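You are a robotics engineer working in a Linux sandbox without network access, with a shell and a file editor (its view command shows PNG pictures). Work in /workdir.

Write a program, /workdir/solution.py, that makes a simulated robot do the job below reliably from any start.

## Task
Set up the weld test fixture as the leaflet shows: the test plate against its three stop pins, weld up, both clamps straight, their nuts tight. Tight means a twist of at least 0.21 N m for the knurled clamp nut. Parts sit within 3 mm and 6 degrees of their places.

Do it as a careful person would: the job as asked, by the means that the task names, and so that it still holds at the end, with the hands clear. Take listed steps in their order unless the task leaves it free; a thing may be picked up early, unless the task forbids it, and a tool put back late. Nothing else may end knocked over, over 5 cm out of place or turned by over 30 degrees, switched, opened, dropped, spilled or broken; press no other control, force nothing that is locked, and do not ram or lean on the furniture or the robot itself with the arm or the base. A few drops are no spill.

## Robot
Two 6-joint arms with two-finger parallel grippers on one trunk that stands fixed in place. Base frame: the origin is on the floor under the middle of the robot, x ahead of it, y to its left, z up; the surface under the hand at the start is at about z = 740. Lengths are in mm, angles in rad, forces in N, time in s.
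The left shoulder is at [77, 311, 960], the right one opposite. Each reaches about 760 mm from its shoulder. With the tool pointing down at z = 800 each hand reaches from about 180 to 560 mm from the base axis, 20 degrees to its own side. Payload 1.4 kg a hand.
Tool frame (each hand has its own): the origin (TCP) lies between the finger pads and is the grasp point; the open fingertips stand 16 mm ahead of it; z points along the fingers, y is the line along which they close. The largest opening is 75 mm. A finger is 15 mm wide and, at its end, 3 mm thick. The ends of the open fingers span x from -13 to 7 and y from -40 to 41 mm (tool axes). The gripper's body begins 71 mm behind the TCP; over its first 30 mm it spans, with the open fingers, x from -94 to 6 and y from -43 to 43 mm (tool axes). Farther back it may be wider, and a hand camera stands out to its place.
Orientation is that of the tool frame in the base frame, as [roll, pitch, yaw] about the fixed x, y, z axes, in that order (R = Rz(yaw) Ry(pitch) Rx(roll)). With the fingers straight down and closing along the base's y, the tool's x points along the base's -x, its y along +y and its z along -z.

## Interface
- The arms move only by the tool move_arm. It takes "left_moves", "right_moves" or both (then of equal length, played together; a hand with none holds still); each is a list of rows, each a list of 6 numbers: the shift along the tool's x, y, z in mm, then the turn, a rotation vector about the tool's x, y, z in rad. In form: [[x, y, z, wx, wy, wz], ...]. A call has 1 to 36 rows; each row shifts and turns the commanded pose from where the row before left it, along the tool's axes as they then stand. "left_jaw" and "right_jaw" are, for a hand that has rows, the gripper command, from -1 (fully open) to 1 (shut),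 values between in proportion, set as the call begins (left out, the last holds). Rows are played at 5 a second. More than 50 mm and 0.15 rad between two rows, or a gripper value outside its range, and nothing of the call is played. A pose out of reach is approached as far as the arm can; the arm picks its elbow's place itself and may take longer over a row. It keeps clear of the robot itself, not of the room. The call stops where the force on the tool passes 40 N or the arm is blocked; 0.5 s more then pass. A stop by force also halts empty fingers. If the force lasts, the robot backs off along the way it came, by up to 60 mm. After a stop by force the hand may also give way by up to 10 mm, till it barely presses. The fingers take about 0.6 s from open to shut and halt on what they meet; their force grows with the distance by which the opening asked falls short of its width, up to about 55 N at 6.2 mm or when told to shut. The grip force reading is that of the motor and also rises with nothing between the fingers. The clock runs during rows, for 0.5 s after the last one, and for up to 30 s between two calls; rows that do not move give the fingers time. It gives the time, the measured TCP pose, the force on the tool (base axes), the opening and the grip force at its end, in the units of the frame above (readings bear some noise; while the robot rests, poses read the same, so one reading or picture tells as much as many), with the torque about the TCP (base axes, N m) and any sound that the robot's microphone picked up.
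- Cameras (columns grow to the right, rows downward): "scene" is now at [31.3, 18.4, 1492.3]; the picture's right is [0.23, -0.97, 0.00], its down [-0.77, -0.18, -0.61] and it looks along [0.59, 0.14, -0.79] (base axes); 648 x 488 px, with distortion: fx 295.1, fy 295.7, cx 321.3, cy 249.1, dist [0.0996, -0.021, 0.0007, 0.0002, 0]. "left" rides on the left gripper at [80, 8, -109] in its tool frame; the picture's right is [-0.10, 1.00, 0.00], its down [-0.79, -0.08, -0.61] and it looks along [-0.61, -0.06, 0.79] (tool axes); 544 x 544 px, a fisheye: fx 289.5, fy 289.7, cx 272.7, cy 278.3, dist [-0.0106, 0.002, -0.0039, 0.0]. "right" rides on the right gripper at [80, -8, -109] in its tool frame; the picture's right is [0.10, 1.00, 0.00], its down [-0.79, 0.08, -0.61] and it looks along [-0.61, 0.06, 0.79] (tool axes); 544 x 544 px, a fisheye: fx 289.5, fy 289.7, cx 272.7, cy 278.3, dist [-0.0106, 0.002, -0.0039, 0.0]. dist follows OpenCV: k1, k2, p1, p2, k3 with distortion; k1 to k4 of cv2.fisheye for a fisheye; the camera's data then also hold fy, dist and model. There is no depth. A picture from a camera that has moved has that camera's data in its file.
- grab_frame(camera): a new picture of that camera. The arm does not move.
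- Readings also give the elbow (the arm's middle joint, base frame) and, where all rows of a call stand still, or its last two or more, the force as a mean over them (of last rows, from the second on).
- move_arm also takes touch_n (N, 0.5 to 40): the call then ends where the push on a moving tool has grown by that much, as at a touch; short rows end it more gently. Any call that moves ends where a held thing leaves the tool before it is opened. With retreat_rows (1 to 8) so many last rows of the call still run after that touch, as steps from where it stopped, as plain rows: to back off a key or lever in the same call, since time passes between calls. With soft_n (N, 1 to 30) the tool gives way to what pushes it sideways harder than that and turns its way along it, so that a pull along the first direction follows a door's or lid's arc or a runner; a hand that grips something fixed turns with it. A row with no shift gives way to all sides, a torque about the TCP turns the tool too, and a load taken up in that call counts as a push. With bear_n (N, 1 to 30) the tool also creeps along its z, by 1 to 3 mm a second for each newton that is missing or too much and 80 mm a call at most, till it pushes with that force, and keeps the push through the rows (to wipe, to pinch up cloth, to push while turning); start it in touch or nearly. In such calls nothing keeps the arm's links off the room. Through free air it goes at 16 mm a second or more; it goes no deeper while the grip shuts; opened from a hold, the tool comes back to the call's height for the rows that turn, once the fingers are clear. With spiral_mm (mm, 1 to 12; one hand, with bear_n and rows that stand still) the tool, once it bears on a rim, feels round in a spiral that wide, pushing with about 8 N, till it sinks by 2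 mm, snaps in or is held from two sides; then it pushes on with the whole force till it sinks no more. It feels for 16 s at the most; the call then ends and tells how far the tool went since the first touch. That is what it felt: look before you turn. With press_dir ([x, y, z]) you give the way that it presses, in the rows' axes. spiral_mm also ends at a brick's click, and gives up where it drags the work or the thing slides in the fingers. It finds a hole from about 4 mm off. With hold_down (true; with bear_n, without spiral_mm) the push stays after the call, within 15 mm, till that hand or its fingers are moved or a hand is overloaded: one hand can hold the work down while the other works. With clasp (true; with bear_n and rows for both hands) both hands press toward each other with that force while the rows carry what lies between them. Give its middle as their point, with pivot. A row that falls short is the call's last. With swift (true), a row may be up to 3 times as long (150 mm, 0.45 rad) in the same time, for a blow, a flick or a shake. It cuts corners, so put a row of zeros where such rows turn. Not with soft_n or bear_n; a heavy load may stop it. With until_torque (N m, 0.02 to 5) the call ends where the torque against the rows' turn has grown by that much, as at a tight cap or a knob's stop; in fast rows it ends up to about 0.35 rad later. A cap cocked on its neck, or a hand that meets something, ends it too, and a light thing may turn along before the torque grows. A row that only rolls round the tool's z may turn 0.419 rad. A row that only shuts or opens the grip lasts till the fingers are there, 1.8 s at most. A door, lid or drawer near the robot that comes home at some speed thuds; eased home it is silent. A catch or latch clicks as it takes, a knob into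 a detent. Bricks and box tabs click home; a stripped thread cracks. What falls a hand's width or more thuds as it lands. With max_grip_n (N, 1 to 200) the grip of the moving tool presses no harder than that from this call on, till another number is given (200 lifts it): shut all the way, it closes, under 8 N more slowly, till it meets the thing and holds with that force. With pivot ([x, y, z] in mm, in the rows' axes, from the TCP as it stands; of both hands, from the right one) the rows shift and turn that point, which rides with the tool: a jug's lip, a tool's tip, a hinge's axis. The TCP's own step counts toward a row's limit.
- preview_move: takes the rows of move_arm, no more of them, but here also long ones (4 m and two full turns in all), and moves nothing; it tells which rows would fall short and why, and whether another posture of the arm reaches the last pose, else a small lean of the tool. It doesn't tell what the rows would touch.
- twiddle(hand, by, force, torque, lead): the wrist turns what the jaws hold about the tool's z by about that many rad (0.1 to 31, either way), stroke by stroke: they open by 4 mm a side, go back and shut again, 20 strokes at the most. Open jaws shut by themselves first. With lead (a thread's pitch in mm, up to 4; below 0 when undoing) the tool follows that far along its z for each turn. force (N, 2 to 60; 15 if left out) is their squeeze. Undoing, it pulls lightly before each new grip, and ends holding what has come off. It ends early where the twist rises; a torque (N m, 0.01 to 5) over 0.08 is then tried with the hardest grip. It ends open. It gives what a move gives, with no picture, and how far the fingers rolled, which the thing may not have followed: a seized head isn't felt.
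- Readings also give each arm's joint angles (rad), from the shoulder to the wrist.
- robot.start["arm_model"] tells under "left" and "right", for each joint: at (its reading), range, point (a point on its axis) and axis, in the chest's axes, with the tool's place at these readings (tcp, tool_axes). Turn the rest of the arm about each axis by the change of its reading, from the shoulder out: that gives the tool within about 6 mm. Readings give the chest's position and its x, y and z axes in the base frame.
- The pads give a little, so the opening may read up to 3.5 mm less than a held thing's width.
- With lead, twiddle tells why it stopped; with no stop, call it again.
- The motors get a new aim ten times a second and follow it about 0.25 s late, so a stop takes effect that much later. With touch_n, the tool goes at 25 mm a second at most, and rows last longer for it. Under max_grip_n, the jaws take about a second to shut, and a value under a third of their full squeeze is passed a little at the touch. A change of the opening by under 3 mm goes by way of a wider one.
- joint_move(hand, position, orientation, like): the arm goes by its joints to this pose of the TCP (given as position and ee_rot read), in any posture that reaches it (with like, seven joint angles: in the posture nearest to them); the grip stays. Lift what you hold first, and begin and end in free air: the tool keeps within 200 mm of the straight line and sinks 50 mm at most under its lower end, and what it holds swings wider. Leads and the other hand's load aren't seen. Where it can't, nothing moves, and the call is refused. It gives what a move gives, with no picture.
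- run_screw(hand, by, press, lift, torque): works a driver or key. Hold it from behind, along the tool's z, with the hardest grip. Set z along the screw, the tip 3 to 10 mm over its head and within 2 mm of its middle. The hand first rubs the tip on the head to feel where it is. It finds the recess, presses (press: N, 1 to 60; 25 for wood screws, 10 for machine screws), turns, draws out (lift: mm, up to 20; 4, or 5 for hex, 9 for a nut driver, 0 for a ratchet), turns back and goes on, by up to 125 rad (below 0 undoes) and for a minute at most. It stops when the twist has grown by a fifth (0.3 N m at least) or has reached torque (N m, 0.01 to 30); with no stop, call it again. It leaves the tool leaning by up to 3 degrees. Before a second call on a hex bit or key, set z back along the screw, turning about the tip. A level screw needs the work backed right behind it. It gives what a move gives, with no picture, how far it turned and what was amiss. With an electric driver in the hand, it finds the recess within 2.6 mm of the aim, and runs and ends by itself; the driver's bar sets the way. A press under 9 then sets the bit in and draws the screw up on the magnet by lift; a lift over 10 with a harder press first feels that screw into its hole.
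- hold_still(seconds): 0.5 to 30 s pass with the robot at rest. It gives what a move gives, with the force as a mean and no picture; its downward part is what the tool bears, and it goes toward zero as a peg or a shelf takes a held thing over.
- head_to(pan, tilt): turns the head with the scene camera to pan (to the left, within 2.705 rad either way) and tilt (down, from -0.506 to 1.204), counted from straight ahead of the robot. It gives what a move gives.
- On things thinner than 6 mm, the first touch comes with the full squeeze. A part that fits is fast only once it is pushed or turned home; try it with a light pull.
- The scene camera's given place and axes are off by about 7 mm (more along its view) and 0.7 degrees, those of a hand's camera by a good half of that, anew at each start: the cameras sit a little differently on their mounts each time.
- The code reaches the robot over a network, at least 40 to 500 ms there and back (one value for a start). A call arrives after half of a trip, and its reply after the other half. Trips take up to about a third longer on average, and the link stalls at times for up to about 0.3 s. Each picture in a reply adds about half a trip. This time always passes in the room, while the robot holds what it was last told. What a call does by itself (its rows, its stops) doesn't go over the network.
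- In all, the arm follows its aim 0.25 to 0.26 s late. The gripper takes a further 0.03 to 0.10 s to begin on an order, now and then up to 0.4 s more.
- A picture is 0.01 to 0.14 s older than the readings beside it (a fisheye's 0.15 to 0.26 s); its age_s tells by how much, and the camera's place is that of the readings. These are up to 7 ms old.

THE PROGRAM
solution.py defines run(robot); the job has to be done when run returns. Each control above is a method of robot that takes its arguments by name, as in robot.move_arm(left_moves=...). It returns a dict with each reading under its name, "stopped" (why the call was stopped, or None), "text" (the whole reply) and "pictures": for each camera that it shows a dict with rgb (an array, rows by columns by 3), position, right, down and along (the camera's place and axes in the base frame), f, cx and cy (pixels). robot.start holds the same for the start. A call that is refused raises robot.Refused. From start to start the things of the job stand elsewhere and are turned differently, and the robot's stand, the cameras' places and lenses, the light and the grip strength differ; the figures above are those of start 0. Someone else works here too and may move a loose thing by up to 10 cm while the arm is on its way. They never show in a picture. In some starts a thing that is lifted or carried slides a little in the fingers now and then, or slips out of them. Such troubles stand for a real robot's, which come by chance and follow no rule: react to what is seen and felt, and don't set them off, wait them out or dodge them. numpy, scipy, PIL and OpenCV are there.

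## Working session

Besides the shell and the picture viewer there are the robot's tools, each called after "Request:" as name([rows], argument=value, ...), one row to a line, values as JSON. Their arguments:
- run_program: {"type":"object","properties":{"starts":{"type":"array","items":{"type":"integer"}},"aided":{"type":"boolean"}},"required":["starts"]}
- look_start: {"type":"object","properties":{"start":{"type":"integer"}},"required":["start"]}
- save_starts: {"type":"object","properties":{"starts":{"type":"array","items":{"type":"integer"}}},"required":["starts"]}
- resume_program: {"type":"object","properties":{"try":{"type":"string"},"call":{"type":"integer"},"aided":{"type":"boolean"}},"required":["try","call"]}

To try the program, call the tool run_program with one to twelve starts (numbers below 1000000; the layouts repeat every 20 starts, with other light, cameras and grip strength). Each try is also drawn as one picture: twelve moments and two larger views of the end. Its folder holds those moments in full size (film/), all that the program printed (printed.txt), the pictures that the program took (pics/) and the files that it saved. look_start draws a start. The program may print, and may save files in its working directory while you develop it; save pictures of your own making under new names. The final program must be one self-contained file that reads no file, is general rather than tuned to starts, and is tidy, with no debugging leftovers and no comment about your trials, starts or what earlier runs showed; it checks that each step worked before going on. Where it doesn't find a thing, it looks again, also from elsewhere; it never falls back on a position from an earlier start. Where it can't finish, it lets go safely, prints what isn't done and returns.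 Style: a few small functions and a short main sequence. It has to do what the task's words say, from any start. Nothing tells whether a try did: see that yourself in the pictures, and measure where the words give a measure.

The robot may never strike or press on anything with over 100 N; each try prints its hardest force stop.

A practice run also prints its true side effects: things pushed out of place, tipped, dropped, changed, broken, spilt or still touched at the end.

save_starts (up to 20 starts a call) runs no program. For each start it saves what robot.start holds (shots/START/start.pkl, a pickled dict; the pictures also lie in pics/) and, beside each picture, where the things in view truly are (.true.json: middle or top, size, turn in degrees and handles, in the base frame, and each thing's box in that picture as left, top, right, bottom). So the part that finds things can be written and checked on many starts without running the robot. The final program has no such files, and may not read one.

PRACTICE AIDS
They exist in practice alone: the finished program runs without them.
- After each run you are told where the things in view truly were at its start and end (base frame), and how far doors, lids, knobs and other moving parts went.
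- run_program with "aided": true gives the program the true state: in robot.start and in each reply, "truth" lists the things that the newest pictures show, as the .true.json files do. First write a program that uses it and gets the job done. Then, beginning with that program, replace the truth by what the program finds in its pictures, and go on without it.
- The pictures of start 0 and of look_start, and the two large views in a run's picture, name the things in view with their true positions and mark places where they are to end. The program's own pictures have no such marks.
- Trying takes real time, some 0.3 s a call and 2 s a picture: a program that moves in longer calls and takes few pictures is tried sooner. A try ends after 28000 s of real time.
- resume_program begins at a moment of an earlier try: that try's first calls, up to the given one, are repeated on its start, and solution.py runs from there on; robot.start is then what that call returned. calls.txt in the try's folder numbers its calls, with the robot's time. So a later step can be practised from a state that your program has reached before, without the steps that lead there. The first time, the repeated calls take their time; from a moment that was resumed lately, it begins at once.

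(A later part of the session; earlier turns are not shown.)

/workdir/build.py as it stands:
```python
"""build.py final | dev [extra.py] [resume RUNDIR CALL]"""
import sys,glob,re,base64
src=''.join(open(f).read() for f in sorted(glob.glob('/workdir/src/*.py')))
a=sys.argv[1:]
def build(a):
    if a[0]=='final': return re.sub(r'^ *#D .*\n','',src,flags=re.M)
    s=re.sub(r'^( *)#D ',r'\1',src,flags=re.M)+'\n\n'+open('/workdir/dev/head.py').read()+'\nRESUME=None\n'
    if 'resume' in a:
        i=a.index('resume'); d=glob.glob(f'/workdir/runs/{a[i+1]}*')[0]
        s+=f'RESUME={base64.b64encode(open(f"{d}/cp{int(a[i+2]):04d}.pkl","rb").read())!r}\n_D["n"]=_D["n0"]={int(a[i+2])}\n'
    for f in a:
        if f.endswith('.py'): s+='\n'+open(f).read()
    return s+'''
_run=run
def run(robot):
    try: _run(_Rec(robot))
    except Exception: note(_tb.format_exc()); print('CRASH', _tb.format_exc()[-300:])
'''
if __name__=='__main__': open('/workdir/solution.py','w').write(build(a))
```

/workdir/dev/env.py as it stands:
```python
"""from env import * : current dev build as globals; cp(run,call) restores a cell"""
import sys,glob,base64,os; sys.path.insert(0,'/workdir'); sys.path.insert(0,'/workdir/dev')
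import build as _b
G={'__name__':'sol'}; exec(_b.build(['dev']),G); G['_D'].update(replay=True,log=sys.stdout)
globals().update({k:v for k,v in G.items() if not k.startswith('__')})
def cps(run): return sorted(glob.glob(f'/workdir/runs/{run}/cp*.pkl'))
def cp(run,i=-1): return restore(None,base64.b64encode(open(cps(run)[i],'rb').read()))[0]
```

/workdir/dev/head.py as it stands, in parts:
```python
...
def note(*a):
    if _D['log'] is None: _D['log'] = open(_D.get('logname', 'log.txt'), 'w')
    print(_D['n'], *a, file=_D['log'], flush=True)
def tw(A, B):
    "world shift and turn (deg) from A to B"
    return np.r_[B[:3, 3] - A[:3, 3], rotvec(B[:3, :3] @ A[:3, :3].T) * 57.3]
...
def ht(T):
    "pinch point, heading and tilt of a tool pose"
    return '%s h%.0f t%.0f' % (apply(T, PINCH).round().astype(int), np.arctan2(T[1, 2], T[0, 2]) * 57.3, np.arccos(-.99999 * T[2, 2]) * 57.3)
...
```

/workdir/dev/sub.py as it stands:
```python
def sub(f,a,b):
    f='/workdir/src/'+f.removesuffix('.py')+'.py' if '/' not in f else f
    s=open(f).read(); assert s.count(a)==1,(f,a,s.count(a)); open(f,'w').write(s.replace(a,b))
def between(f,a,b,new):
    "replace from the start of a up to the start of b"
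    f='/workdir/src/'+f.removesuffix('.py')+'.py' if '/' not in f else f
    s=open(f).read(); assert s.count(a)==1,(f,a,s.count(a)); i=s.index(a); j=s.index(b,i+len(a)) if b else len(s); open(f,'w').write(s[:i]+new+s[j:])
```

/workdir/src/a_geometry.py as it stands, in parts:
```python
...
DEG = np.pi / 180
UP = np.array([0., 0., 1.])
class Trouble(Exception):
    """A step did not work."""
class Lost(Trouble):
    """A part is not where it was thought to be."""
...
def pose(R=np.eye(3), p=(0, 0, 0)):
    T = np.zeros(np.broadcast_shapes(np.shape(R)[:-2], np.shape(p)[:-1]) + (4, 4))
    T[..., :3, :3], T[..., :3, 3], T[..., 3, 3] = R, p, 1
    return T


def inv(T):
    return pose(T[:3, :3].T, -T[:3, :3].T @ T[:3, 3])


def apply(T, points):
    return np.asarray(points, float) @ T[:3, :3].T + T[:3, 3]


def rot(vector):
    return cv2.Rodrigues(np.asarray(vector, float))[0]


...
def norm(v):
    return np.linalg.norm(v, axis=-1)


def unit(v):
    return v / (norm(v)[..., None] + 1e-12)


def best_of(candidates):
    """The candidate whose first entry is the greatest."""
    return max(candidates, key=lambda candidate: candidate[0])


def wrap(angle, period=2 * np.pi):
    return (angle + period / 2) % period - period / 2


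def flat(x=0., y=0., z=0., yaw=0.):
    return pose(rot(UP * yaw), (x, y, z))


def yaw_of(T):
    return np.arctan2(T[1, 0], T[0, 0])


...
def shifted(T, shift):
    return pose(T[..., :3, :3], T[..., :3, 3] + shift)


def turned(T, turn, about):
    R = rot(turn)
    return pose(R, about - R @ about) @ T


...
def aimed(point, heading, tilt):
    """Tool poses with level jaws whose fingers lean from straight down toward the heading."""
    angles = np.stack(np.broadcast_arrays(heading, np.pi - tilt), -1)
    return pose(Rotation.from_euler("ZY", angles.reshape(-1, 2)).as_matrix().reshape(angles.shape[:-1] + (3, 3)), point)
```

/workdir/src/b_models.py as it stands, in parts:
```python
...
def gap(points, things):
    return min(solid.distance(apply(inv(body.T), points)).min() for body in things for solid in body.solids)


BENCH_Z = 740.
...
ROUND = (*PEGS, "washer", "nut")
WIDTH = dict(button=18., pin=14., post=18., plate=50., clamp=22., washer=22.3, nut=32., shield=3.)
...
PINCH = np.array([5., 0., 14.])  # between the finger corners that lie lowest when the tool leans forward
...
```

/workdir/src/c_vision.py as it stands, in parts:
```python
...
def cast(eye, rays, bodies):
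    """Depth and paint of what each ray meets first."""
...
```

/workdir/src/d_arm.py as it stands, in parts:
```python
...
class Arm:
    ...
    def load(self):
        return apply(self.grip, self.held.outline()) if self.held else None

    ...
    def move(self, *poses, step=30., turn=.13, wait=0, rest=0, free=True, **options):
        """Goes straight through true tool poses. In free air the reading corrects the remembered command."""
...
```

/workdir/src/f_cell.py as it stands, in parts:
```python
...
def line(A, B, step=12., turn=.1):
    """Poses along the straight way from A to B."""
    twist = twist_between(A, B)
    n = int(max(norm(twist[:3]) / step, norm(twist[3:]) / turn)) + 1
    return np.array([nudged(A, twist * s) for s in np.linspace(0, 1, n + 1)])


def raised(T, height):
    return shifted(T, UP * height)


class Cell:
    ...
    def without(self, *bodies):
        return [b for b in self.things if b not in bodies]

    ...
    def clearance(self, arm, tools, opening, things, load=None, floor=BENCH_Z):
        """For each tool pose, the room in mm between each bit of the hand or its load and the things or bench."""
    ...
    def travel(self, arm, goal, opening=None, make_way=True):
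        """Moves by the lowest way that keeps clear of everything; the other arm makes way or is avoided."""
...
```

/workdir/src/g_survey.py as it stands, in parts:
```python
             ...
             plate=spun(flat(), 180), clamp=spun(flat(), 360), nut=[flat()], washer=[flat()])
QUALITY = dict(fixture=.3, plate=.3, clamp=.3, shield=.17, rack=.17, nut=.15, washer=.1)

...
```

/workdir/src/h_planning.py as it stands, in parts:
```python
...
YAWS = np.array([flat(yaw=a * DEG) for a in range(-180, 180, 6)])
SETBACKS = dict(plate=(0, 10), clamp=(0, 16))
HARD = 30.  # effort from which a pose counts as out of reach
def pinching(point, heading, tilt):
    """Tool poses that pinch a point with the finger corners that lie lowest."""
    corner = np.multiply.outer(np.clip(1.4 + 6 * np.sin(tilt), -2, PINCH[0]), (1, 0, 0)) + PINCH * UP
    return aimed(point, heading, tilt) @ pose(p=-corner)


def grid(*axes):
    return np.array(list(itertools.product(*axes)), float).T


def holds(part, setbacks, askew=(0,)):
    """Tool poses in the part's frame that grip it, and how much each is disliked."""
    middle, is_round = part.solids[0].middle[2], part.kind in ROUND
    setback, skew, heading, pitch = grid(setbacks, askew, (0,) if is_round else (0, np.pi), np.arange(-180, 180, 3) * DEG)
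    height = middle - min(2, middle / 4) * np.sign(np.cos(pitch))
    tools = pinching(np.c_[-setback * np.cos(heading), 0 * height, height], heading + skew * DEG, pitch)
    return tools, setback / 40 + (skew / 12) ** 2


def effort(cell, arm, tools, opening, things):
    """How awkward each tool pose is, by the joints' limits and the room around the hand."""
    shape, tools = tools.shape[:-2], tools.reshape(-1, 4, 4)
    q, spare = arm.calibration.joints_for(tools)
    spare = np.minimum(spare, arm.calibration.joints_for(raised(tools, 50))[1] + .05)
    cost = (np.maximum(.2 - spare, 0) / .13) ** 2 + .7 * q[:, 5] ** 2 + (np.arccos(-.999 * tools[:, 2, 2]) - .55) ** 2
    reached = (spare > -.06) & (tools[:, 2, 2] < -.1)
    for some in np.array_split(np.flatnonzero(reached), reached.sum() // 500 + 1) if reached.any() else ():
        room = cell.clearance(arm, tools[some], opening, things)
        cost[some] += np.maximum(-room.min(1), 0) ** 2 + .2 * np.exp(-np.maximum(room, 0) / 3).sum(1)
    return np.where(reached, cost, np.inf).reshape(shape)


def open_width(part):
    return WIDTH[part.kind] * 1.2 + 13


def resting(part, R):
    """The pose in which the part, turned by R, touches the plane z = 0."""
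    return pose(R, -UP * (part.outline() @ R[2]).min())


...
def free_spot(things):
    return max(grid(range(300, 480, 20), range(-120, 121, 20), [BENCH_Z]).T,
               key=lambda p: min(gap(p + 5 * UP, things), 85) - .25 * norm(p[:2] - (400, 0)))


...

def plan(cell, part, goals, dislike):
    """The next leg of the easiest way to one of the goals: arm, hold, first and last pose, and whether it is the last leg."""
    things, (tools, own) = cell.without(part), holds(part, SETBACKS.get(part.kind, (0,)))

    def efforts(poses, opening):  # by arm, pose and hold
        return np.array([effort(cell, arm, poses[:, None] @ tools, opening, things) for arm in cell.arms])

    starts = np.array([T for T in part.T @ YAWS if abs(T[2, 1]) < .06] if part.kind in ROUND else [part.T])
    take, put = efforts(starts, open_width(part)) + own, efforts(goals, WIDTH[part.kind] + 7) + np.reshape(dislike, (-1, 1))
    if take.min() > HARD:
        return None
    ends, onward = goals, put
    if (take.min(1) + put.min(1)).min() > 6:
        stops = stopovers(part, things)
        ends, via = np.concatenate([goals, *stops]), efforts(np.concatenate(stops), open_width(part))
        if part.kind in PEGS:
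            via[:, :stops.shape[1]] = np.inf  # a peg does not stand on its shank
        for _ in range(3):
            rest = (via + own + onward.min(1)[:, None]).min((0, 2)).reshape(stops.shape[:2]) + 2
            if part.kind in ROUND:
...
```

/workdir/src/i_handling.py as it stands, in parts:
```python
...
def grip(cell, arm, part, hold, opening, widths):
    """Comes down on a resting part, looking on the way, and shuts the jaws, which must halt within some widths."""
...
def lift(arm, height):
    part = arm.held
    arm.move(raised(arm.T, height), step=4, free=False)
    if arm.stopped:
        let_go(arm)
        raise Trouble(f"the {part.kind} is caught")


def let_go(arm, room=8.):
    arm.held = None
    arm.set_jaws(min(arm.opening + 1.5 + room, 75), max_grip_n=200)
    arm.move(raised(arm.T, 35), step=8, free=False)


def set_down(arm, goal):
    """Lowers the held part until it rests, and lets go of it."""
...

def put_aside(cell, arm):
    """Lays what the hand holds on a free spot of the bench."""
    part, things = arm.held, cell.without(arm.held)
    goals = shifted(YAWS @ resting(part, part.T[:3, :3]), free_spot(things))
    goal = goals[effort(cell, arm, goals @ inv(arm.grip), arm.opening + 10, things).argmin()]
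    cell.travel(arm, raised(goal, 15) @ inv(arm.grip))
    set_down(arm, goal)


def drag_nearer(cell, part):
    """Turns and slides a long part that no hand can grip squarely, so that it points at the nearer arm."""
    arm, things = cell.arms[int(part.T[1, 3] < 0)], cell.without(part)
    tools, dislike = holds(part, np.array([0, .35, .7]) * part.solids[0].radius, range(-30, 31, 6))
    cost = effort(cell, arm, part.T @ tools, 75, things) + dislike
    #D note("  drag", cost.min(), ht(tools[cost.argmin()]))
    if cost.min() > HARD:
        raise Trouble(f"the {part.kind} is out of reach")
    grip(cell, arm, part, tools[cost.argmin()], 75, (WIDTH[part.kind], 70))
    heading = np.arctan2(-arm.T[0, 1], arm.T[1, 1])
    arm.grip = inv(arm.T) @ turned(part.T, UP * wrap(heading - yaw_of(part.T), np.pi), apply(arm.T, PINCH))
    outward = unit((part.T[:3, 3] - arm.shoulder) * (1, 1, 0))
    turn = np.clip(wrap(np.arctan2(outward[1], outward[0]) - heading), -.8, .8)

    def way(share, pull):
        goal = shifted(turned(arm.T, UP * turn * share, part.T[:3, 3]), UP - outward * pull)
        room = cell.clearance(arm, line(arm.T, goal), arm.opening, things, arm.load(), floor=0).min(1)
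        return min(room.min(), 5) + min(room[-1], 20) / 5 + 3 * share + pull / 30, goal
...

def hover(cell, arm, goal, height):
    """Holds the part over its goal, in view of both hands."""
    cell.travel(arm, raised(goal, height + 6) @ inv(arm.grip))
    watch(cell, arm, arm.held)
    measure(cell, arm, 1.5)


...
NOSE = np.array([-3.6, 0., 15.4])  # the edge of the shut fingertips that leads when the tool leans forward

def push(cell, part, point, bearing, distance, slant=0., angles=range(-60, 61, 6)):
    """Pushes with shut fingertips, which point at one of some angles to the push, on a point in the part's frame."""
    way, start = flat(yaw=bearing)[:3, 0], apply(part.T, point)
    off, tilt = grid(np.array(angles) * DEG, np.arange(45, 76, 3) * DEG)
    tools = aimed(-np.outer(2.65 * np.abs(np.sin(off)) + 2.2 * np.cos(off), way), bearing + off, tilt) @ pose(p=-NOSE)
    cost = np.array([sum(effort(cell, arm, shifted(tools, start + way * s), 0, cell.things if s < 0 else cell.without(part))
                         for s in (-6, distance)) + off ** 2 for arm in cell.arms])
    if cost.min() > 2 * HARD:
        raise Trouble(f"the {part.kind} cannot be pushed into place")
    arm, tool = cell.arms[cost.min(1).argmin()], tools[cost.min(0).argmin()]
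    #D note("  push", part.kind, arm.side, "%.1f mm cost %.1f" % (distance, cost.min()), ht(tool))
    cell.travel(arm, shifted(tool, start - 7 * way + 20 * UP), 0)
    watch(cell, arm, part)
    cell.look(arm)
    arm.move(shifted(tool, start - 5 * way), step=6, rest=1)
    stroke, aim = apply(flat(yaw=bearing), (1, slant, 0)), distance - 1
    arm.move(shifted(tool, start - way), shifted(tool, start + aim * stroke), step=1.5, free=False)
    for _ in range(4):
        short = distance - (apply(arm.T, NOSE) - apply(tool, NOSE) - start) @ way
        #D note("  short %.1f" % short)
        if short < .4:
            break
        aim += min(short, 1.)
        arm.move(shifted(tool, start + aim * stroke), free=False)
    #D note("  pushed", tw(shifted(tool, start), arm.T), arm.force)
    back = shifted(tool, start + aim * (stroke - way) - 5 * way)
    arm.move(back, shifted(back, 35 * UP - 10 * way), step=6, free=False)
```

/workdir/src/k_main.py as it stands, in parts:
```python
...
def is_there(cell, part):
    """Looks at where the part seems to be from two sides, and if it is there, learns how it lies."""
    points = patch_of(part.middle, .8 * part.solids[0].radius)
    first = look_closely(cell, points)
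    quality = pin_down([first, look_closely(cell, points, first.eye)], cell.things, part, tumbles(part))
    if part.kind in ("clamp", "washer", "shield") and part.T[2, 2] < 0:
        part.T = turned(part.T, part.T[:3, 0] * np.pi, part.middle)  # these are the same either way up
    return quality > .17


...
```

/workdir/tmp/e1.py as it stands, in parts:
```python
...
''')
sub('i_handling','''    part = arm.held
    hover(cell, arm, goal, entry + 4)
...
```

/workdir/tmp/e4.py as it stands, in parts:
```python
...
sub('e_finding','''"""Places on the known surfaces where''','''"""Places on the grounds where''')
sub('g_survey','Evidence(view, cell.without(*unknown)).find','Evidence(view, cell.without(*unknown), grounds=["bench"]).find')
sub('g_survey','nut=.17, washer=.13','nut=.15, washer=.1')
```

```bash
cd /workdir && ./lg 011_start14 516 525 "xxx"; cat > tmp/e6.py <<'E'
import sys; sys.path.insert(0,'/workdir/dev')
from sub import *
sub('g_survey','nut=.15, washer=.1','nut=.15, washer=.15')
# ---- planning
between('h_planning','def holds(part','def effort(','''def holds(part):
    """Tool poses in the part's frame that grip it squarely, and how much each is disliked."""
    middle, headings = part.solids[0].middle[2], (0,) if part.kind in ROUND else (0, np.pi)
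    setback, heading, pitch = grid(SETBACKS.get(part.kind, (0,)), headings, np.arange(-180, 180, 3) * DEG)
    height = middle - min(2, middle / 4) * np.sign(np.cos(pitch))
    return pinching(np.c_[-setback * np.cos(heading), 0 * height, height], heading, pitch), setback / 40


''')
between('h_planning','def plan(cell','    ends, onward = goals, put','''def taking(cell, part, T):
    """The poses that look like T, and for each the effort of gripping the part there, by arm, pose and hold."""
    starts = np.array([S for S in T @ YAWS if abs(S[2, 1]) < .06] if part.kind in ROUND else [T])
    tools, own = holds(part)
    return starts, own + [effort(cell, arm, starts[:, None] @ tools, open_width(part), cell.without(part)) for arm in cell.arms]


def plan(cell, part, goals, dislike):
    """The next leg of the easiest way to one of the goals: arm, hold, first and last pose, and whether it is the last leg."""
    things, (tools, own), (starts, take) = cell.without(part), holds(part), taking(cell, part, part.T)

    def efforts(poses, opening):
        return np.array([effort(cell, arm, poses[:, None] @ tools, opening, things) for arm in cell.arms])

    put = efforts(goals, WIDTH[part.kind] + 7) + np.reshape(dislike, (-1, 1))
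''')
# ---- handling
between('i_handling','def put_aside','def hover(','''def put_aside(cell, arm):
    """Lays what the hand holds on a free spot of the bench, tipped so that a flat part will fall flat."""
    part, things, axis = arm.held, cell.without(arm.held), arm.held.T[:3, 2]
    tip = unit(np.cross(axis, UP)) * min(np.arccos(.9999 * axis[2]), .9) * (part.kind not in ROUND)
    goals = shifted(YAWS @ resting(part, rot(tip) @ part.T[:3, :3]), free_spot(things))
    goal = goals[effort(cell, arm, goals @ inv(arm.grip), arm.opening + 10, things).argmin()]
    cell.travel(arm, raised(goal, 15) @ inv(arm.grip))
    set_down(arm, goal)


def bring(cell, part, goals, dislike=0.):
    """Picks the part up in a hold that reaches one of the goals; gives the arm and that goal."""
    for _ in range(8):
        if dislodge(cell, part):
            continue
        arm, hold, part.T, end, last = plan(cell, part, goals, dislike)
        grip(cell, arm, part, hold, open_width(part), [WIDTH[part.kind]])
        lift(arm, 18)
        if last:
            return arm, end
        cell.travel(arm, raised(end, 15) @ inv(arm.grip))
        set_down(arm, end)
    raise Trouble(f"the {part.kind} could not be brought within reach")


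''')
between('i_handling','def push(cell','    cell.travel(arm, shifted(tool, start - 7','''def plan_push(cell, part, point, bearing, distance, angles, tilts):
    """The effort, arm and turn of the shut fingers, among some angles to the push and some tilts, that push most easily."""
    way, start = flat(yaw=bearing)[:3, 0], apply(part.T, point)
    off, tilt = grid(angles, tilts) * DEG
    lead = 2.65 * np.abs(np.sin(off)) + np.maximum(2.2 * np.cos(off), -18 * np.cos(off))
    tools = aimed(-np.outer(lead, way), bearing + off, tilt) @ pose(p=-NOSE)
    cost = np.array([sum(effort(cell, arm, shifted(tools, start + way * s), 0, cell.things if s < 0 else cell.without(part))
                         for s in (-6, *range(10, int(distance), 10), distance)) + off ** 2 for arm in cell.arms])
    return cost.min(), cell.arms[cost.min(1).argmin()], tools[cost.min(0).argmin()]


def push(cell, part, point, bearing, distance, angles=range(-60, 61, 6), tilts=range(45, 76, 3), slant=0.):
    """Pushes with shut fingertips on a point in the part's frame."""
    way, start = flat(yaw=bearing)[:3, 0], apply(part.T, point)
    cost, arm, tool = plan_push(cell, part, point, bearing, distance, angles, tilts)
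    #D note("  push", part.kind, arm.side, "%.1f mm cost %.1f" % (distance, cost), ht(tool))
    if cost > 2 * HARD:
        raise Trouble(f"the {part.kind} cannot be pushed into place")
''')
open('/workdir/src/i2_dislodging.py','w').write('')
import os; os.remove('/workdir/src/i2_dislodging.py')
open('/workdir/src/ii_dislodging.py','w').write('''# ---------------------------------------------------------------- parts that lie awkwardly

def rough_holds(cell, part):
    """Ways of getting the fingers around a part, squarely or not: minus the effort, arm, tool pose and opening."""
    is_round, things, radius = part.kind in ROUND, cell.without(part), part.solids[0].radius
    axis, corners = part.T[:3, 2 * is_round], apply(part.T, np.vstack([s.points for s in part.solids]))
    for turn, setback in grid(np.arange(0, 360, 6) * DEG, (-.35, 0, .35) if is_round else (0, .35, .7)).T:
        heading, skew = np.arctan2(axis[1], axis[0]) + turn, wrap(turn, np.pi / (1 + is_round)) * norm(axis[:2])
        frame = flat(*part.middle, heading) @ flat(-setback * radius)
        local = apply(inv(frame), corners)
        low, high = (bound(local[np.abs(local[:, 0]) < 8], 0) for bound in (np.min, np.max))
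        width, middle = high[1] - low[1], (low + high) / 2
        if width < 71 and abs(skew) < .7 and abs(wrap(heading)) < 2.2:
            rise, tilt = grid((-1, max(high[2] - middle[2] - 6, 0)), np.arange(6, 61, 3) * DEG)
            tools, opening = pinching(apply(frame, middle * (0, 1, 1) + np.outer(rise, UP)), heading, tilt), min(width + 8, 75)
            for arm in cell.arms:
                cost = np.max([effort(cell, arm, tools, w, things) for w in (opening, min(width, WIDTH[part.kind]))], 0) + rise / 4
                yield -cost.min() - (skew / .25) ** 2 - 3 * abs(setback), arm, tools[cost.argmin()], opening


def drag_nearer(cell, arm):
    """Turns and slides the gripped plate on the bench so that it points at the arm."""
    part, things, heading = arm.held, cell.without(arm.held), np.arctan2(-arm.T[0, 1], arm.T[1, 1])
    arm.grip = inv(arm.T) @ turned(part.T, UP * wrap(heading - yaw_of(part.T), np.pi), apply(arm.T, PINCH))
    outward = unit((part.T[:3, 3] - arm.shoulder) * (1, 1, 0))
    turn = np.clip(wrap(np.arctan2(outward[1], outward[0]) - heading), -.8, .8)

    def way(share, pull):
        goal = shifted(turned(arm.T, UP * turn * share, part.T[:3, 3]), UP - outward * pull)
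        room = cell.clearance(arm, line(arm.T, goal), arm.opening, things, arm.load(), floor=0).min(1)
        return min(room.min(), 5) + min(room[-1], 20) / 5 + 3 * share + pull / 30, goal

    arm.move(best_of(map(way, *grid((1, .7, .4, 0), (45, 30, 15, 0))))[1], step=6, turn=.08, free=False)
    part.T = flat(*part.T[:2, 3], part.last_rest[2, 3], yaw_of(part.T))
    let_go(arm, 20)


def sliding(part, point, way):
    """The poses, mm by mm, of a part when a fingertip that does not slip moves one of its points."""
    T, solid = part.T, part.solids[0]
    while True:
        lever = np.cross(UP, T[:3, :3] @ (point - solid.middle))
        T = shifted(turned(T, UP * (lever @ way) / (.3 * solid.radius ** 2 + lever @ lever), apply(T, point)), way)
        yield T


def shoves(cell, part):
    """Pushes that the part has room to follow: the effort of gripping it afterwards, its pose then, and the push."""
    things, outline = cell.without(part), part.outline()
    bottom, room = apply(part.T, outline)[:, 2].min(), min(gap(apply(part.T, outline), things), 0) - 1.5
    for bearing, aside in grid(np.arange(0, 360, 15) * DEG, (0,) if part.kind in ROUND else (-.7, 0, .7)).T:
        frame = flat(*part.middle, bearing) @ flat(-100, aside * part.solids[0].radius)
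        way, start = frame[:3, 0], frame[:3, 3]
        depths = [cast(start + s * frame[:3, 1], way[None], [part])[0][0] for s in (-2, 2)]
        if np.isfinite(sum(depths)) and np.ptp(depths) < 4:
            point = apply(inv(part.T), (start + min(depths) * way) * (1, 1, 0) + (bottom + 10) * UP)
            for distance, T in zip((12, 24, 36, 48), itertools.islice(sliding(part, point, way), 11, None, 12)):
                if gap(apply(T, outline), things) < room:
                    break
                yield taking(cell, part, T)[1].min() + distance / 12, T, (point, bearing, distance)


def shove(cell, part, to_beat):
    """Pushes the part to where it is easier to grip, if there is such a push."""
    fingers_as = range(-180, 180, 12), range(24, 55, 6)
    offers = sorted(shoves(cell, part), key=lambda offer: offer[0])[:30]
    merit, T, stroke = best_of([(-np.inf, None, None)] + [
        (-np.sqrt(min(after, 1e4)) - plan_push(cell, part, *stroke, *fingers_as)[0] / 3, T, stroke) for after, T, stroke in offers])
    #D note("  shove", merit, stroke, T is not None and tw(part.T, T))
    if merit ** 2 >= to_beat:
        return False
    push(cell, part, *stroke, *fingers_as)
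    part.T = T
    return True


def dislodge(cell, part):
    """Gets a part that no hand can grip well to a better place; tells whether it has moved the part."""
    square = taking(cell, part, part.T)[1].min()
    if square < 8 or part.holder:
        return False
    ease, arm, tool, opening = best_of(rough_holds(cell, part))
    #D note("  dislodge square %.1f rough %.1f" % (square, -ease), arm.side, ht(tool), opening)
    if min(square, -ease) < 14 or not shove(cell, part, min(square, -ease)):
        if square < 3 - ease or -ease > 2 * HARD:
            return False
        grip(cell, arm, part, inv(part.T) @ tool, opening, (8, opening - 5))
        if part.kind == "plate" and part.middle[2] < BENCH_Z + 9:
            drag_nearer(cell, arm)
            return True
        lift(arm, 30)
        put_aside(cell, arm)
    if not is_there(cell, part):
        raise Lost(part)
    return True


''')
sub('k_main','first.eye)], cell.things, part','first.eye)], cell.without(part), part')
E
python3 tmp/e6.py; ls src; cat > tmp/t5.py <<'E'
import sys,time; sys.path.insert(0,'/workdir/dev')
from env import *
def lying(part,mid,ax):
    ax=unit(np.array(ax,float)); R=Rotation.align_vectors([ax],[UP])[0].as_matrix(); part.T=pose(R,np.array(mid)-R@part.solids[0].middle)
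CASES=[('012_start38','nut',None,None),('012_start25','plate',None,None),('012_start36','plate',None,None),
('011_start10','pin',(572.4,149.3,746.8),(89.5,-44.5,0)),('011_start29','pin',(573.2,143.5,747.),(-90.6,-42.3,0)),('011_start17','button',(515.3,176,748.9),(31.5,94.9,0)),
('011_start12','post',(602.2,-92.3,771.),(77.9,62.6,0)),('011_start12','post',(587.6,-76.5,770.7),(-47.8,87.9,0)),('011_start16','pin',(563.9,60.1,769.),(98.9,14.6,0)),('011_start23','button',(582.8,101.3,771.2),(74.5,66.7,0)),('011_start22','washer',(629.4,-186.9,744),(0,0,1))]
for run,kind,mid,ax in CASES[int(sys.argv[1])::2]:
    cell=cp(run); part=next(b for b in cell.without(*cell.placed) if b.kind==kind); part.holder=None
    if mid: lying(part,mid,ax)
    t0=time.time(); sq=taking(cell,part,part.T)[1].min(); e,arm,tool,op=best_of(rough_holds(cell,part)); t1=time.time()
    print(run,kind,'square %.1f rough %.1f'%(sq,-e),arm.side,ht(tool),'%.0f'%op,'%.0fs'%(t1-t0))
    def fake(cell,part,*a): c,arm,tool=plan_push(cell,part,*a); print('     push cost %.1f'%c,arm.side,ht(tool))
    G['push']=fake; shove(cell,part,1e9); print('     after %.1f'%taking(cell,part,part.T)[1].min(),'%.0fs'%(time.time()-t1))
E
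export OMP_NUM_THREADS=1 OPENBLAS_NUM_THREADS=1; (python3 tmp/t5.py 0 > tmp/o1 2>&1 & python3 tmp/t5.py 1 > tmp/o2 2>&1; wait); cat tmp/o1 tmp/o2
```

```text
516   look right 0.72/111 [-0.1 -1.   0.1 -0.  -0.  -0. ]
516   pin down plate 0.57 [598.6 136.1 765.4] [-0.9 34.5 93.8]
516   FOUND [598.6 134.  759.7] [-0.9 34.5 93.8]
516   drag 4.483882448428255 [0 0 4] h18 t42
516   travel left [596.8 145.4 840. ] top 990 merit 8.0
516   travel right [ 260. -460.  990.] top 990 merit 10.0
521   look left False [0. 0. 0. 0. 0. 0.]
521   refit plate 0.70/121 [ 7.6 -1.4  0.1 -0.5  0.   0. ] [606.2 132.6 759.8]
521   travel left [604.4 144.1 809.9] top 840 merit 6.0
524   look left False [0. 0. 0. 0. 0. 0.]
524   refit plate 0.38/53 [-1.  -1.4  0.4 -0.8 -0.6  0.4] [605.2 131.2 760.2]
524 TROUBLE the plate is not where it was ['do_step', 'set_plate', 'bring', 'drag_nearer', 'grip']
a_geometry.py
b_models.py
c_vision.py
d_arm.py
e_finding.py
f_cell.py
g_survey.py
h_planning.py
i_handling.py
ii_dislodging.py
j_steps.py
k_main.py
012_start38 nut square 64.0 rough 13.2 right [ 679 -233  754] h-1 t33 41 1s
0   shove -188.93323289530127 (array([-15.5,   4.2,  10. ]), np.float64(6.021385919380437), 12) [11.6 -3.1  0.   0.   0.   0. ]
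     push cost 552.3 right [-10   1  -4] h-3 t36
     after 22.4 16s
Traceback (most recent call last):
  File "/workdir/tmp/t5.py", line 11, in <module>
    t0=time.time(); sq=taking(cell,part,part.T)[1].min(); e,arm,tool,op=best_of(rough_holds(cell,part)); t1=time.time()
                                                                        ~~~~~~~^^^^^^^^^^^^^^^^^^^^^^^^
  File "<string>", line 59, in best_of
  File "<string>", line 1440, in rough_holds
  File "<string>", line 1440, in <genexpr>
ValueError: zero-size array to reduction operation minimum which has no identity
Traceback (most recent call last):
  File "/workdir/tmp/t5.py", line 11, in <module>
    t0=time.time(); sq=taking(cell,part,part.T)[1].min(); e,arm,tool,op=best_of(rough_holds(cell,part)); t1=time.time()
                                                                        ~~~~~~~^^^^^^^^^^^^^^^^^^^^^^^^
  File "<string>", line 59, in best_of
  File "<string>", line 1440, in rough_holds
  File "<string>", line 1440, in <genexpr>
ValueError: zero-size array to reduction operation minimum which has no identity
```

```bash
cd /workdir && wc -l src/*.py && cat src/a_geometry.py src/b_models.py
```

```text
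  102 src/a_geometry.py
  187 src/b_models.py
  162 src/c_vision.py
  251 src/d_arm.py
  132 src/e_finding.py
  157 src/f_cell.py
  108 src/g_survey.py
  140 src/h_planning.py
  190 src/i_handling.py
   97 src/ii_dislodging.py
  254 src/j_steps.py
  116 src/k_main.py
 1896 total
"""Sets up the weld test fixture in the leaflet's order, guided by the hand cameras."""
import contextlib
import itertools

import cv2
import numpy as np
from scipy.ndimage import gaussian_filter1d, maximum_filter1d
from scipy.spatial.transform import Rotation

DEG = np.pi / 180
UP = np.array([0., 0., 1.])


class Trouble(Exception):
    """A step did not work."""


class Lost(Trouble):
    """A part is not where it was thought to be."""

    def __init__(self, part):
        super().__init__(f"the {part.kind} is not where it was")


# ---------------------------------------------------------------- rigid poses

def pose(R=np.eye(3), p=(0, 0, 0)):
    T = np.zeros(np.broadcast_shapes(np.shape(R)[:-2], np.shape(p)[:-1]) + (4, 4))
    T[..., :3, :3], T[..., :3, 3], T[..., 3, 3] = R, p, 1
    return T


def inv(T):
    return pose(T[:3, :3].T, -T[:3, :3].T @ T[:3, 3])


def apply(T, points):
    return np.asarray(points, float) @ T[:3, :3].T + T[:3, 3]


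def rot(vector):
    return cv2.Rodrigues(np.asarray(vector, float))[0]


def rotvec(R):
    return Rotation.from_matrix(R).as_rotvec()


def norm(v):
    return np.linalg.norm(v, axis=-1)


def unit(v):
    return v / (norm(v)[..., None] + 1e-12)


def best_of(candidates):
    """The candidate whose first entry is the greatest."""
    return max(candidates, key=lambda candidate: candidate[0])


def wrap(angle, period=2 * np.pi):
    return (angle + period / 2) % period - period / 2


def flat(x=0., y=0., z=0., yaw=0.):
    return pose(rot(UP * yaw), (x, y, z))


def yaw_of(T):
    return np.arctan2(T[1, 0], T[0, 0])


def plumb(T):
    return flat(*T[:3, 3], yaw_of(T))


def shifted(T, shift):
    return pose(T[..., :3, :3], T[..., :3, 3] + shift)


def turned(T, turn, about):
    R = rot(turn)
    return pose(R, about - R @ about) @ T


def nudged(T, twist):
    """T shifted and turned along its own axes."""
    return T @ pose(rot(twist[3:]), twist[:3])


def twist_between(A, B):
    D = inv(A) @ B
    return np.r_[D[:3, 3], rotvec(D[:3, :3])]


def aimed(point, heading, tilt):
    """Tool poses with level jaws whose fingers lean from straight down toward the heading."""
    angles = np.stack(np.broadcast_arrays(heading, np.pi - tilt), -1)
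    return pose(Rotation.from_euler("ZY", angles.reshape(-1, 2)).as_matrix().reshape(angles.shape[:-1] + (3, 3)), point)


# ---------------------------------------------------------------- shapes of things

COLOURS = dict(  # of level and of upright faces
    bench=((80, 96, 83), (80, 96, 83)), base=((90, 90, 90), (49, 55, 51)), hole=((32, 32, 32), (32, 32, 32)),
    label=((150, 147, 140), (150, 147, 140)), black=((47, 46, 45), (25, 26, 25)), slot=((12, 12, 12), (12, 12, 12)),
    steel=((100, 101, 100), (50, 58, 52)), stud=((75, 75, 75), (82, 83, 84)), wood=((155, 145, 131), (80, 82, 72)),
    bore=((70, 65, 57), (70, 65, 57)), brass=((110, 85, 38), (80, 61, 26)), blue=((56, 86, 131), (29, 44, 64)),
    rust=((99, 76, 64), (36, 31, 25)), red=((134, 50, 45), (60, 23, 19)), redbore=((45, 12, 9), (45, 12, 9)),
    weld=((78, 72, 70), (66, 60, 58)), yellow=((160, 132, 42), (104, 85, 28)), paper=((150, 150, 146), (150, 150, 146)),
    hand=((45, 45, 45), (28, 29, 28)))
PAINT = {name: 2 * i for i, name in enumerate(COLOURS)}
PALETTE = np.array(list(COLOURS.values()), float).reshape(-1, 3)


def circle(radius, x=0., y=0., sides=20):
    angles = np.arange(sides) * 2 * np.pi / sides
    return np.c_[np.cos(angles), np.sin(angles)] * radius / np.sqrt(np.cos(np.pi / sides)) + (x, y)


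def rectangle(x0, x1, y0, y1):
    return np.array([(x0, y0), (x1, y0), (x1, y1), (x0, y1)], float)


def at_height(outline, z):
    return np.c_[outline, np.full(len(outline), float(z))]


def along_edges(starts, ends, spacing):
    """Points spread along line segments, with their directions and segment numbers."""
    counts = np.maximum(np.round(norm(ends - starts) / spacing), 1).astype(int)
    which = np.repeat(np.arange(len(starts)), counts)
    share = np.concatenate([(np.arange(n) + .5) / n for n in counts])[:, None]
    return starts[which] + share * (ends - starts)[which], unit(ends - starts)[which], which


class Solid:
    """A convex solid spanned over rings of corners."""

    def __init__(self, rings, paint):
        rings, self.paint = np.array(rings, float), PAINT[paint]
        ahead, k = np.roll(rings, -1, 1), rings.shape[1]
        self.corners = rings.reshape(-1, 3)
        self.middle = (self.corners.min(0) + self.corners.max(0)) / 2
        self.radius = norm(self.corners - self.middle).max()
        low, high, low2, high2 = (a.reshape(-1, 3) for a in (rings[:-1], rings[1:], ahead[:-1], ahead[1:]))
        anchors = np.r_[(low + high + low2 + high2) / 4, rings[[0, -1], 0]]
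        normals = unit(np.r_[np.cross(high2 - low, high - low2),
                             [np.cross(r[1] - r[0], r[2] - r[1]) for r in rings[[0, -1]]]])
        self.normals = normals * np.sign(np.sum(normals * (anchors - self.corners.mean(0)), 1))[:, None]
        self.offsets = np.sum(self.normals * anchors, 1)
        sides, n = np.arange(len(low)), len(low)
        faces = np.r_[np.c_[np.r_[[n] * k, sides], np.r_[sides, [n + 1] * k]], np.c_[sides, sides // k * k + (sides - 1) % k]]
        self.points, self.directions, edge = along_edges(np.r_[self.corners, low], np.r_[ahead.reshape(-1, 3), high],
                                                         np.clip(self.radius / 12, 2., 6.))
        self.faces = faces[edge]
        self.sharp = (self.faces.max(1) >= n) | (k < 10)

    def edges(self, eye):
        """Points and directions of the outline and of the creases seen from the eye."""
        facing = (self.normals @ eye > self.offsets)[self.faces].sum(1)
        seen = (facing == 1) | ((facing == 2) & self.sharp)
        return self.points[seen], self.directions[seen]

    def hit(self, eye, rays, up, grow):
        """Distance at which each ray enters the solid, and the paint there."""
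        depth, paint, to_middle = np.full(len(rays), np.inf), np.full(len(rays), self.paint), self.middle - eye
        near = to_middle @ to_middle - (rays @ to_middle) ** 2 < (self.radius + 2 * grow) ** 2
        slope = rays[near] @ self.normals.T + 1e-12
        reach = (self.offsets + grow - self.normals @ eye) / slope
        entries = np.where(slope < 0, reach, -np.inf)
        enter, leave = entries.max(1), np.where(slope > 0, reach, np.inf).min(1)
        depth[near] = np.where((enter < leave) & (enter > 0), enter, np.inf)
        paint[near] += self.normals[entries.argmax(1)] @ up < .8
        return depth, paint

    def distance(self, points):
        return (points @ self.normals.T - self.offsets).max(-1)


def prism(outline, z0, z1, paint):
    return Solid([at_height(outline, z0), at_height(outline, z1)], paint)


def lathe(profile, paint, y=0., sides=20):
    return Solid([at_height(circle(radius, 0, y, sides), z) for radius, z in profile], paint)


def peg(radius, height, paint):
    return [lathe([(radius, 0), (radius, height - .7), (radius - .7, height)], paint),
            lathe([(3.8, -SHANK), (4.6, .8 - SHANK), (4.6, 0)], paint, sides=12)], []


def patch(outline, z, paint):
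    """A hole or label, drawn as a film on a level face."""
    film = prism(outline, z - .02, z + .02, paint)
    film.sharp[:] = False
    return film


class Body:
    """A thing made of solids and patches, with its pose T in the base frame."""

    def __init__(self, kind, solids, patches=(), T=None):
        self.kind, self.solids, self.patches, self.T = kind, list(solids), list(patches), T
        self.holder = None  # the rack or stand that it sits in
        self.last_rest = None  # where it was picked up

    @property
    def middle(self):
        return apply(self.T, self.solids[0].middle)

    def outline(self):
        return np.vstack([s.points[::len(s.points) // 25 + 1] for s in self.solids])

    def edges(self, eye):
        local = apply(inv(self.T), eye)
        points, directions = zip(*(s.edges(local) for s in self.solids + self.patches))
        return apply(self.T, np.vstack(points)), np.vstack(directions) @ self.T[:3, :3].T


def gap(points, things):
    return min(solid.distance(apply(inv(body.T), points)).min() for body in things for solid in body.solids)


BENCH_Z = 740.
BLOCK = 22.  # height of the fixture's base and of both racks; their frames lie in their top faces
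SHANK = 12.
PEGS = ("button", "pin", "post")
ROUND = (*PEGS, "washer", "nut")
WIDTH = dict(button=18., pin=14., post=18., plate=50., clamp=22., washer=22.3, nut=32., shield=3.)
HOLES = dict(button=[(-9, -40), (12, 0), (-9, 40)], pin=[(32.3, -26), (32.3, 26), (-19, 62.3)],
             post=[(0, -106), (0, 106)])
STUD_Y, STUD_TOP = 78., 66.
THREAD_TOP, PITCH = 54.6, 1.5  # where a nut's underside is when its thread takes
SLOT_X, RAIL_TOP = 70.6, 13.
RACK_HOLES = [(x, y) for y in (-25, 25) for x in (-63, -21, 21, 63)]


def bore(z, paint, radius=5.1, x=0., y=0.):
    return patch(circle(radius, x, y, 12), z, paint)


SHAPES = dict(
    fixture=([prism(rectangle(-70, 90, -130, 130), -21.6, 0, "base"),
              prism(rectangle(61.45, 79.6, -83.7, 83.7), 0, RAIL_TOP, "black"),
              *(lathe([(4.95, 0), (4.95, STUD_TOP - 1), (4, STUD_TOP)], "stud", y, 12) for y in (-STUD_Y, STUD_Y))],
             [*(bore(0, "hole", 5.05, *hole) for holes in HOLES.values() for hole in holes),
              patch(rectangle(-62, -47.85, -55.1, 55.1), .62, "label"),
              patch(rectangle(SLOT_X - 1.9, SLOT_X + 1.9, -75.5, 75.5), RAIL_TOP, "slot")]),
    rack=([prism(rectangle(-85, 85, -47, 47), -BLOCK, 0, "wood")], [bore(0, "bore", 5.1, *h) for h in RACK_HOLES]),
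    stand=([prism(rectangle(-86, 86, -22, 22), -BLOCK, 0, "wood")], []),
    plate=([prism(rectangle(-55, 55, -25, 25), 0, 12, "rust"),
            Solid([at_height(rectangle(-5.5, 5.5, -25, 25), 12), at_height(rectangle(-2, 2, -23, 23), 15)], "weld")], []),
    clamp=([prism([(-38, -11), (18, -11), (35, -5.2), (35, 5.2), (18, 11), (-38, 11)], 0, 12, "red")],
           [bore(z, "redbore", 5.7) for z in (0, 12)]),
    washer=([prism(circle(11.15), 0, 8, "steel")], [bore(z, "hole", 5.7) for z in (0, 8)]),
    nut=([lathe([(15.4, 6), (16.2, 6.8), (16.2, 19.2), (15.4, 20)], "black"), lathe([(9.3, 0), (10, .7), (10, 6)], "black")],
         [bore(z, "slot", 5.4) for z in (0, 20)]),
    shield=([prism(rectangle(-75, 75, -1.5, 1.5), 0, 75, "yellow")], []),
    leaflet=([Solid([at_height(rectangle(x, x + 2, -210, 210), z) for x, z in ((0, 0), (140, 265))], "paper")], []),
    trunk=([prism(rectangle(-200, 180, -460, 460), 800, 895, "hand")], []),
    button=peg(9, 14, "black"), pin=peg(7, 23, "brass"), post=peg(9, 26, "blue"))


def make(kind, T=None):
    return Body(kind, *SHAPES[kind], T)


FINGER = [(15.4, -3.6, 0., 2.65), (-1.1, -19.1, 0., 5.7), (-30., -51.7, 2.85, 19.7), (-56., -85., 3., 34.)]
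PINCH = np.array([5., 0., 14.])  # between the finger corners that lie lowest when the tool leans forward


def fingers(opening, tip_paint="hand"):
    solids = []
    for side in (1, -1):
        rings = [at_height(rectangle(x, 6.5, side * (opening / 2 + inner), side * (opening / 2 + outer)), z)
                 for z, x, inner, outer in FINGER]
        solids += [Solid([a, b], paint) for a, b, paint in zip(rings, rings[1:], (tip_paint, tip_paint, "hand"))]
    return solids


def beam(start, end, half):
    across = unit(np.cross(end - start, (.01, .02, 1)))
    ring = rectangle(-half, half, -half, half) @ np.array([across, np.cross(unit(end - start), across)])
    return Solid([start + ring, end + ring], "hand")
```

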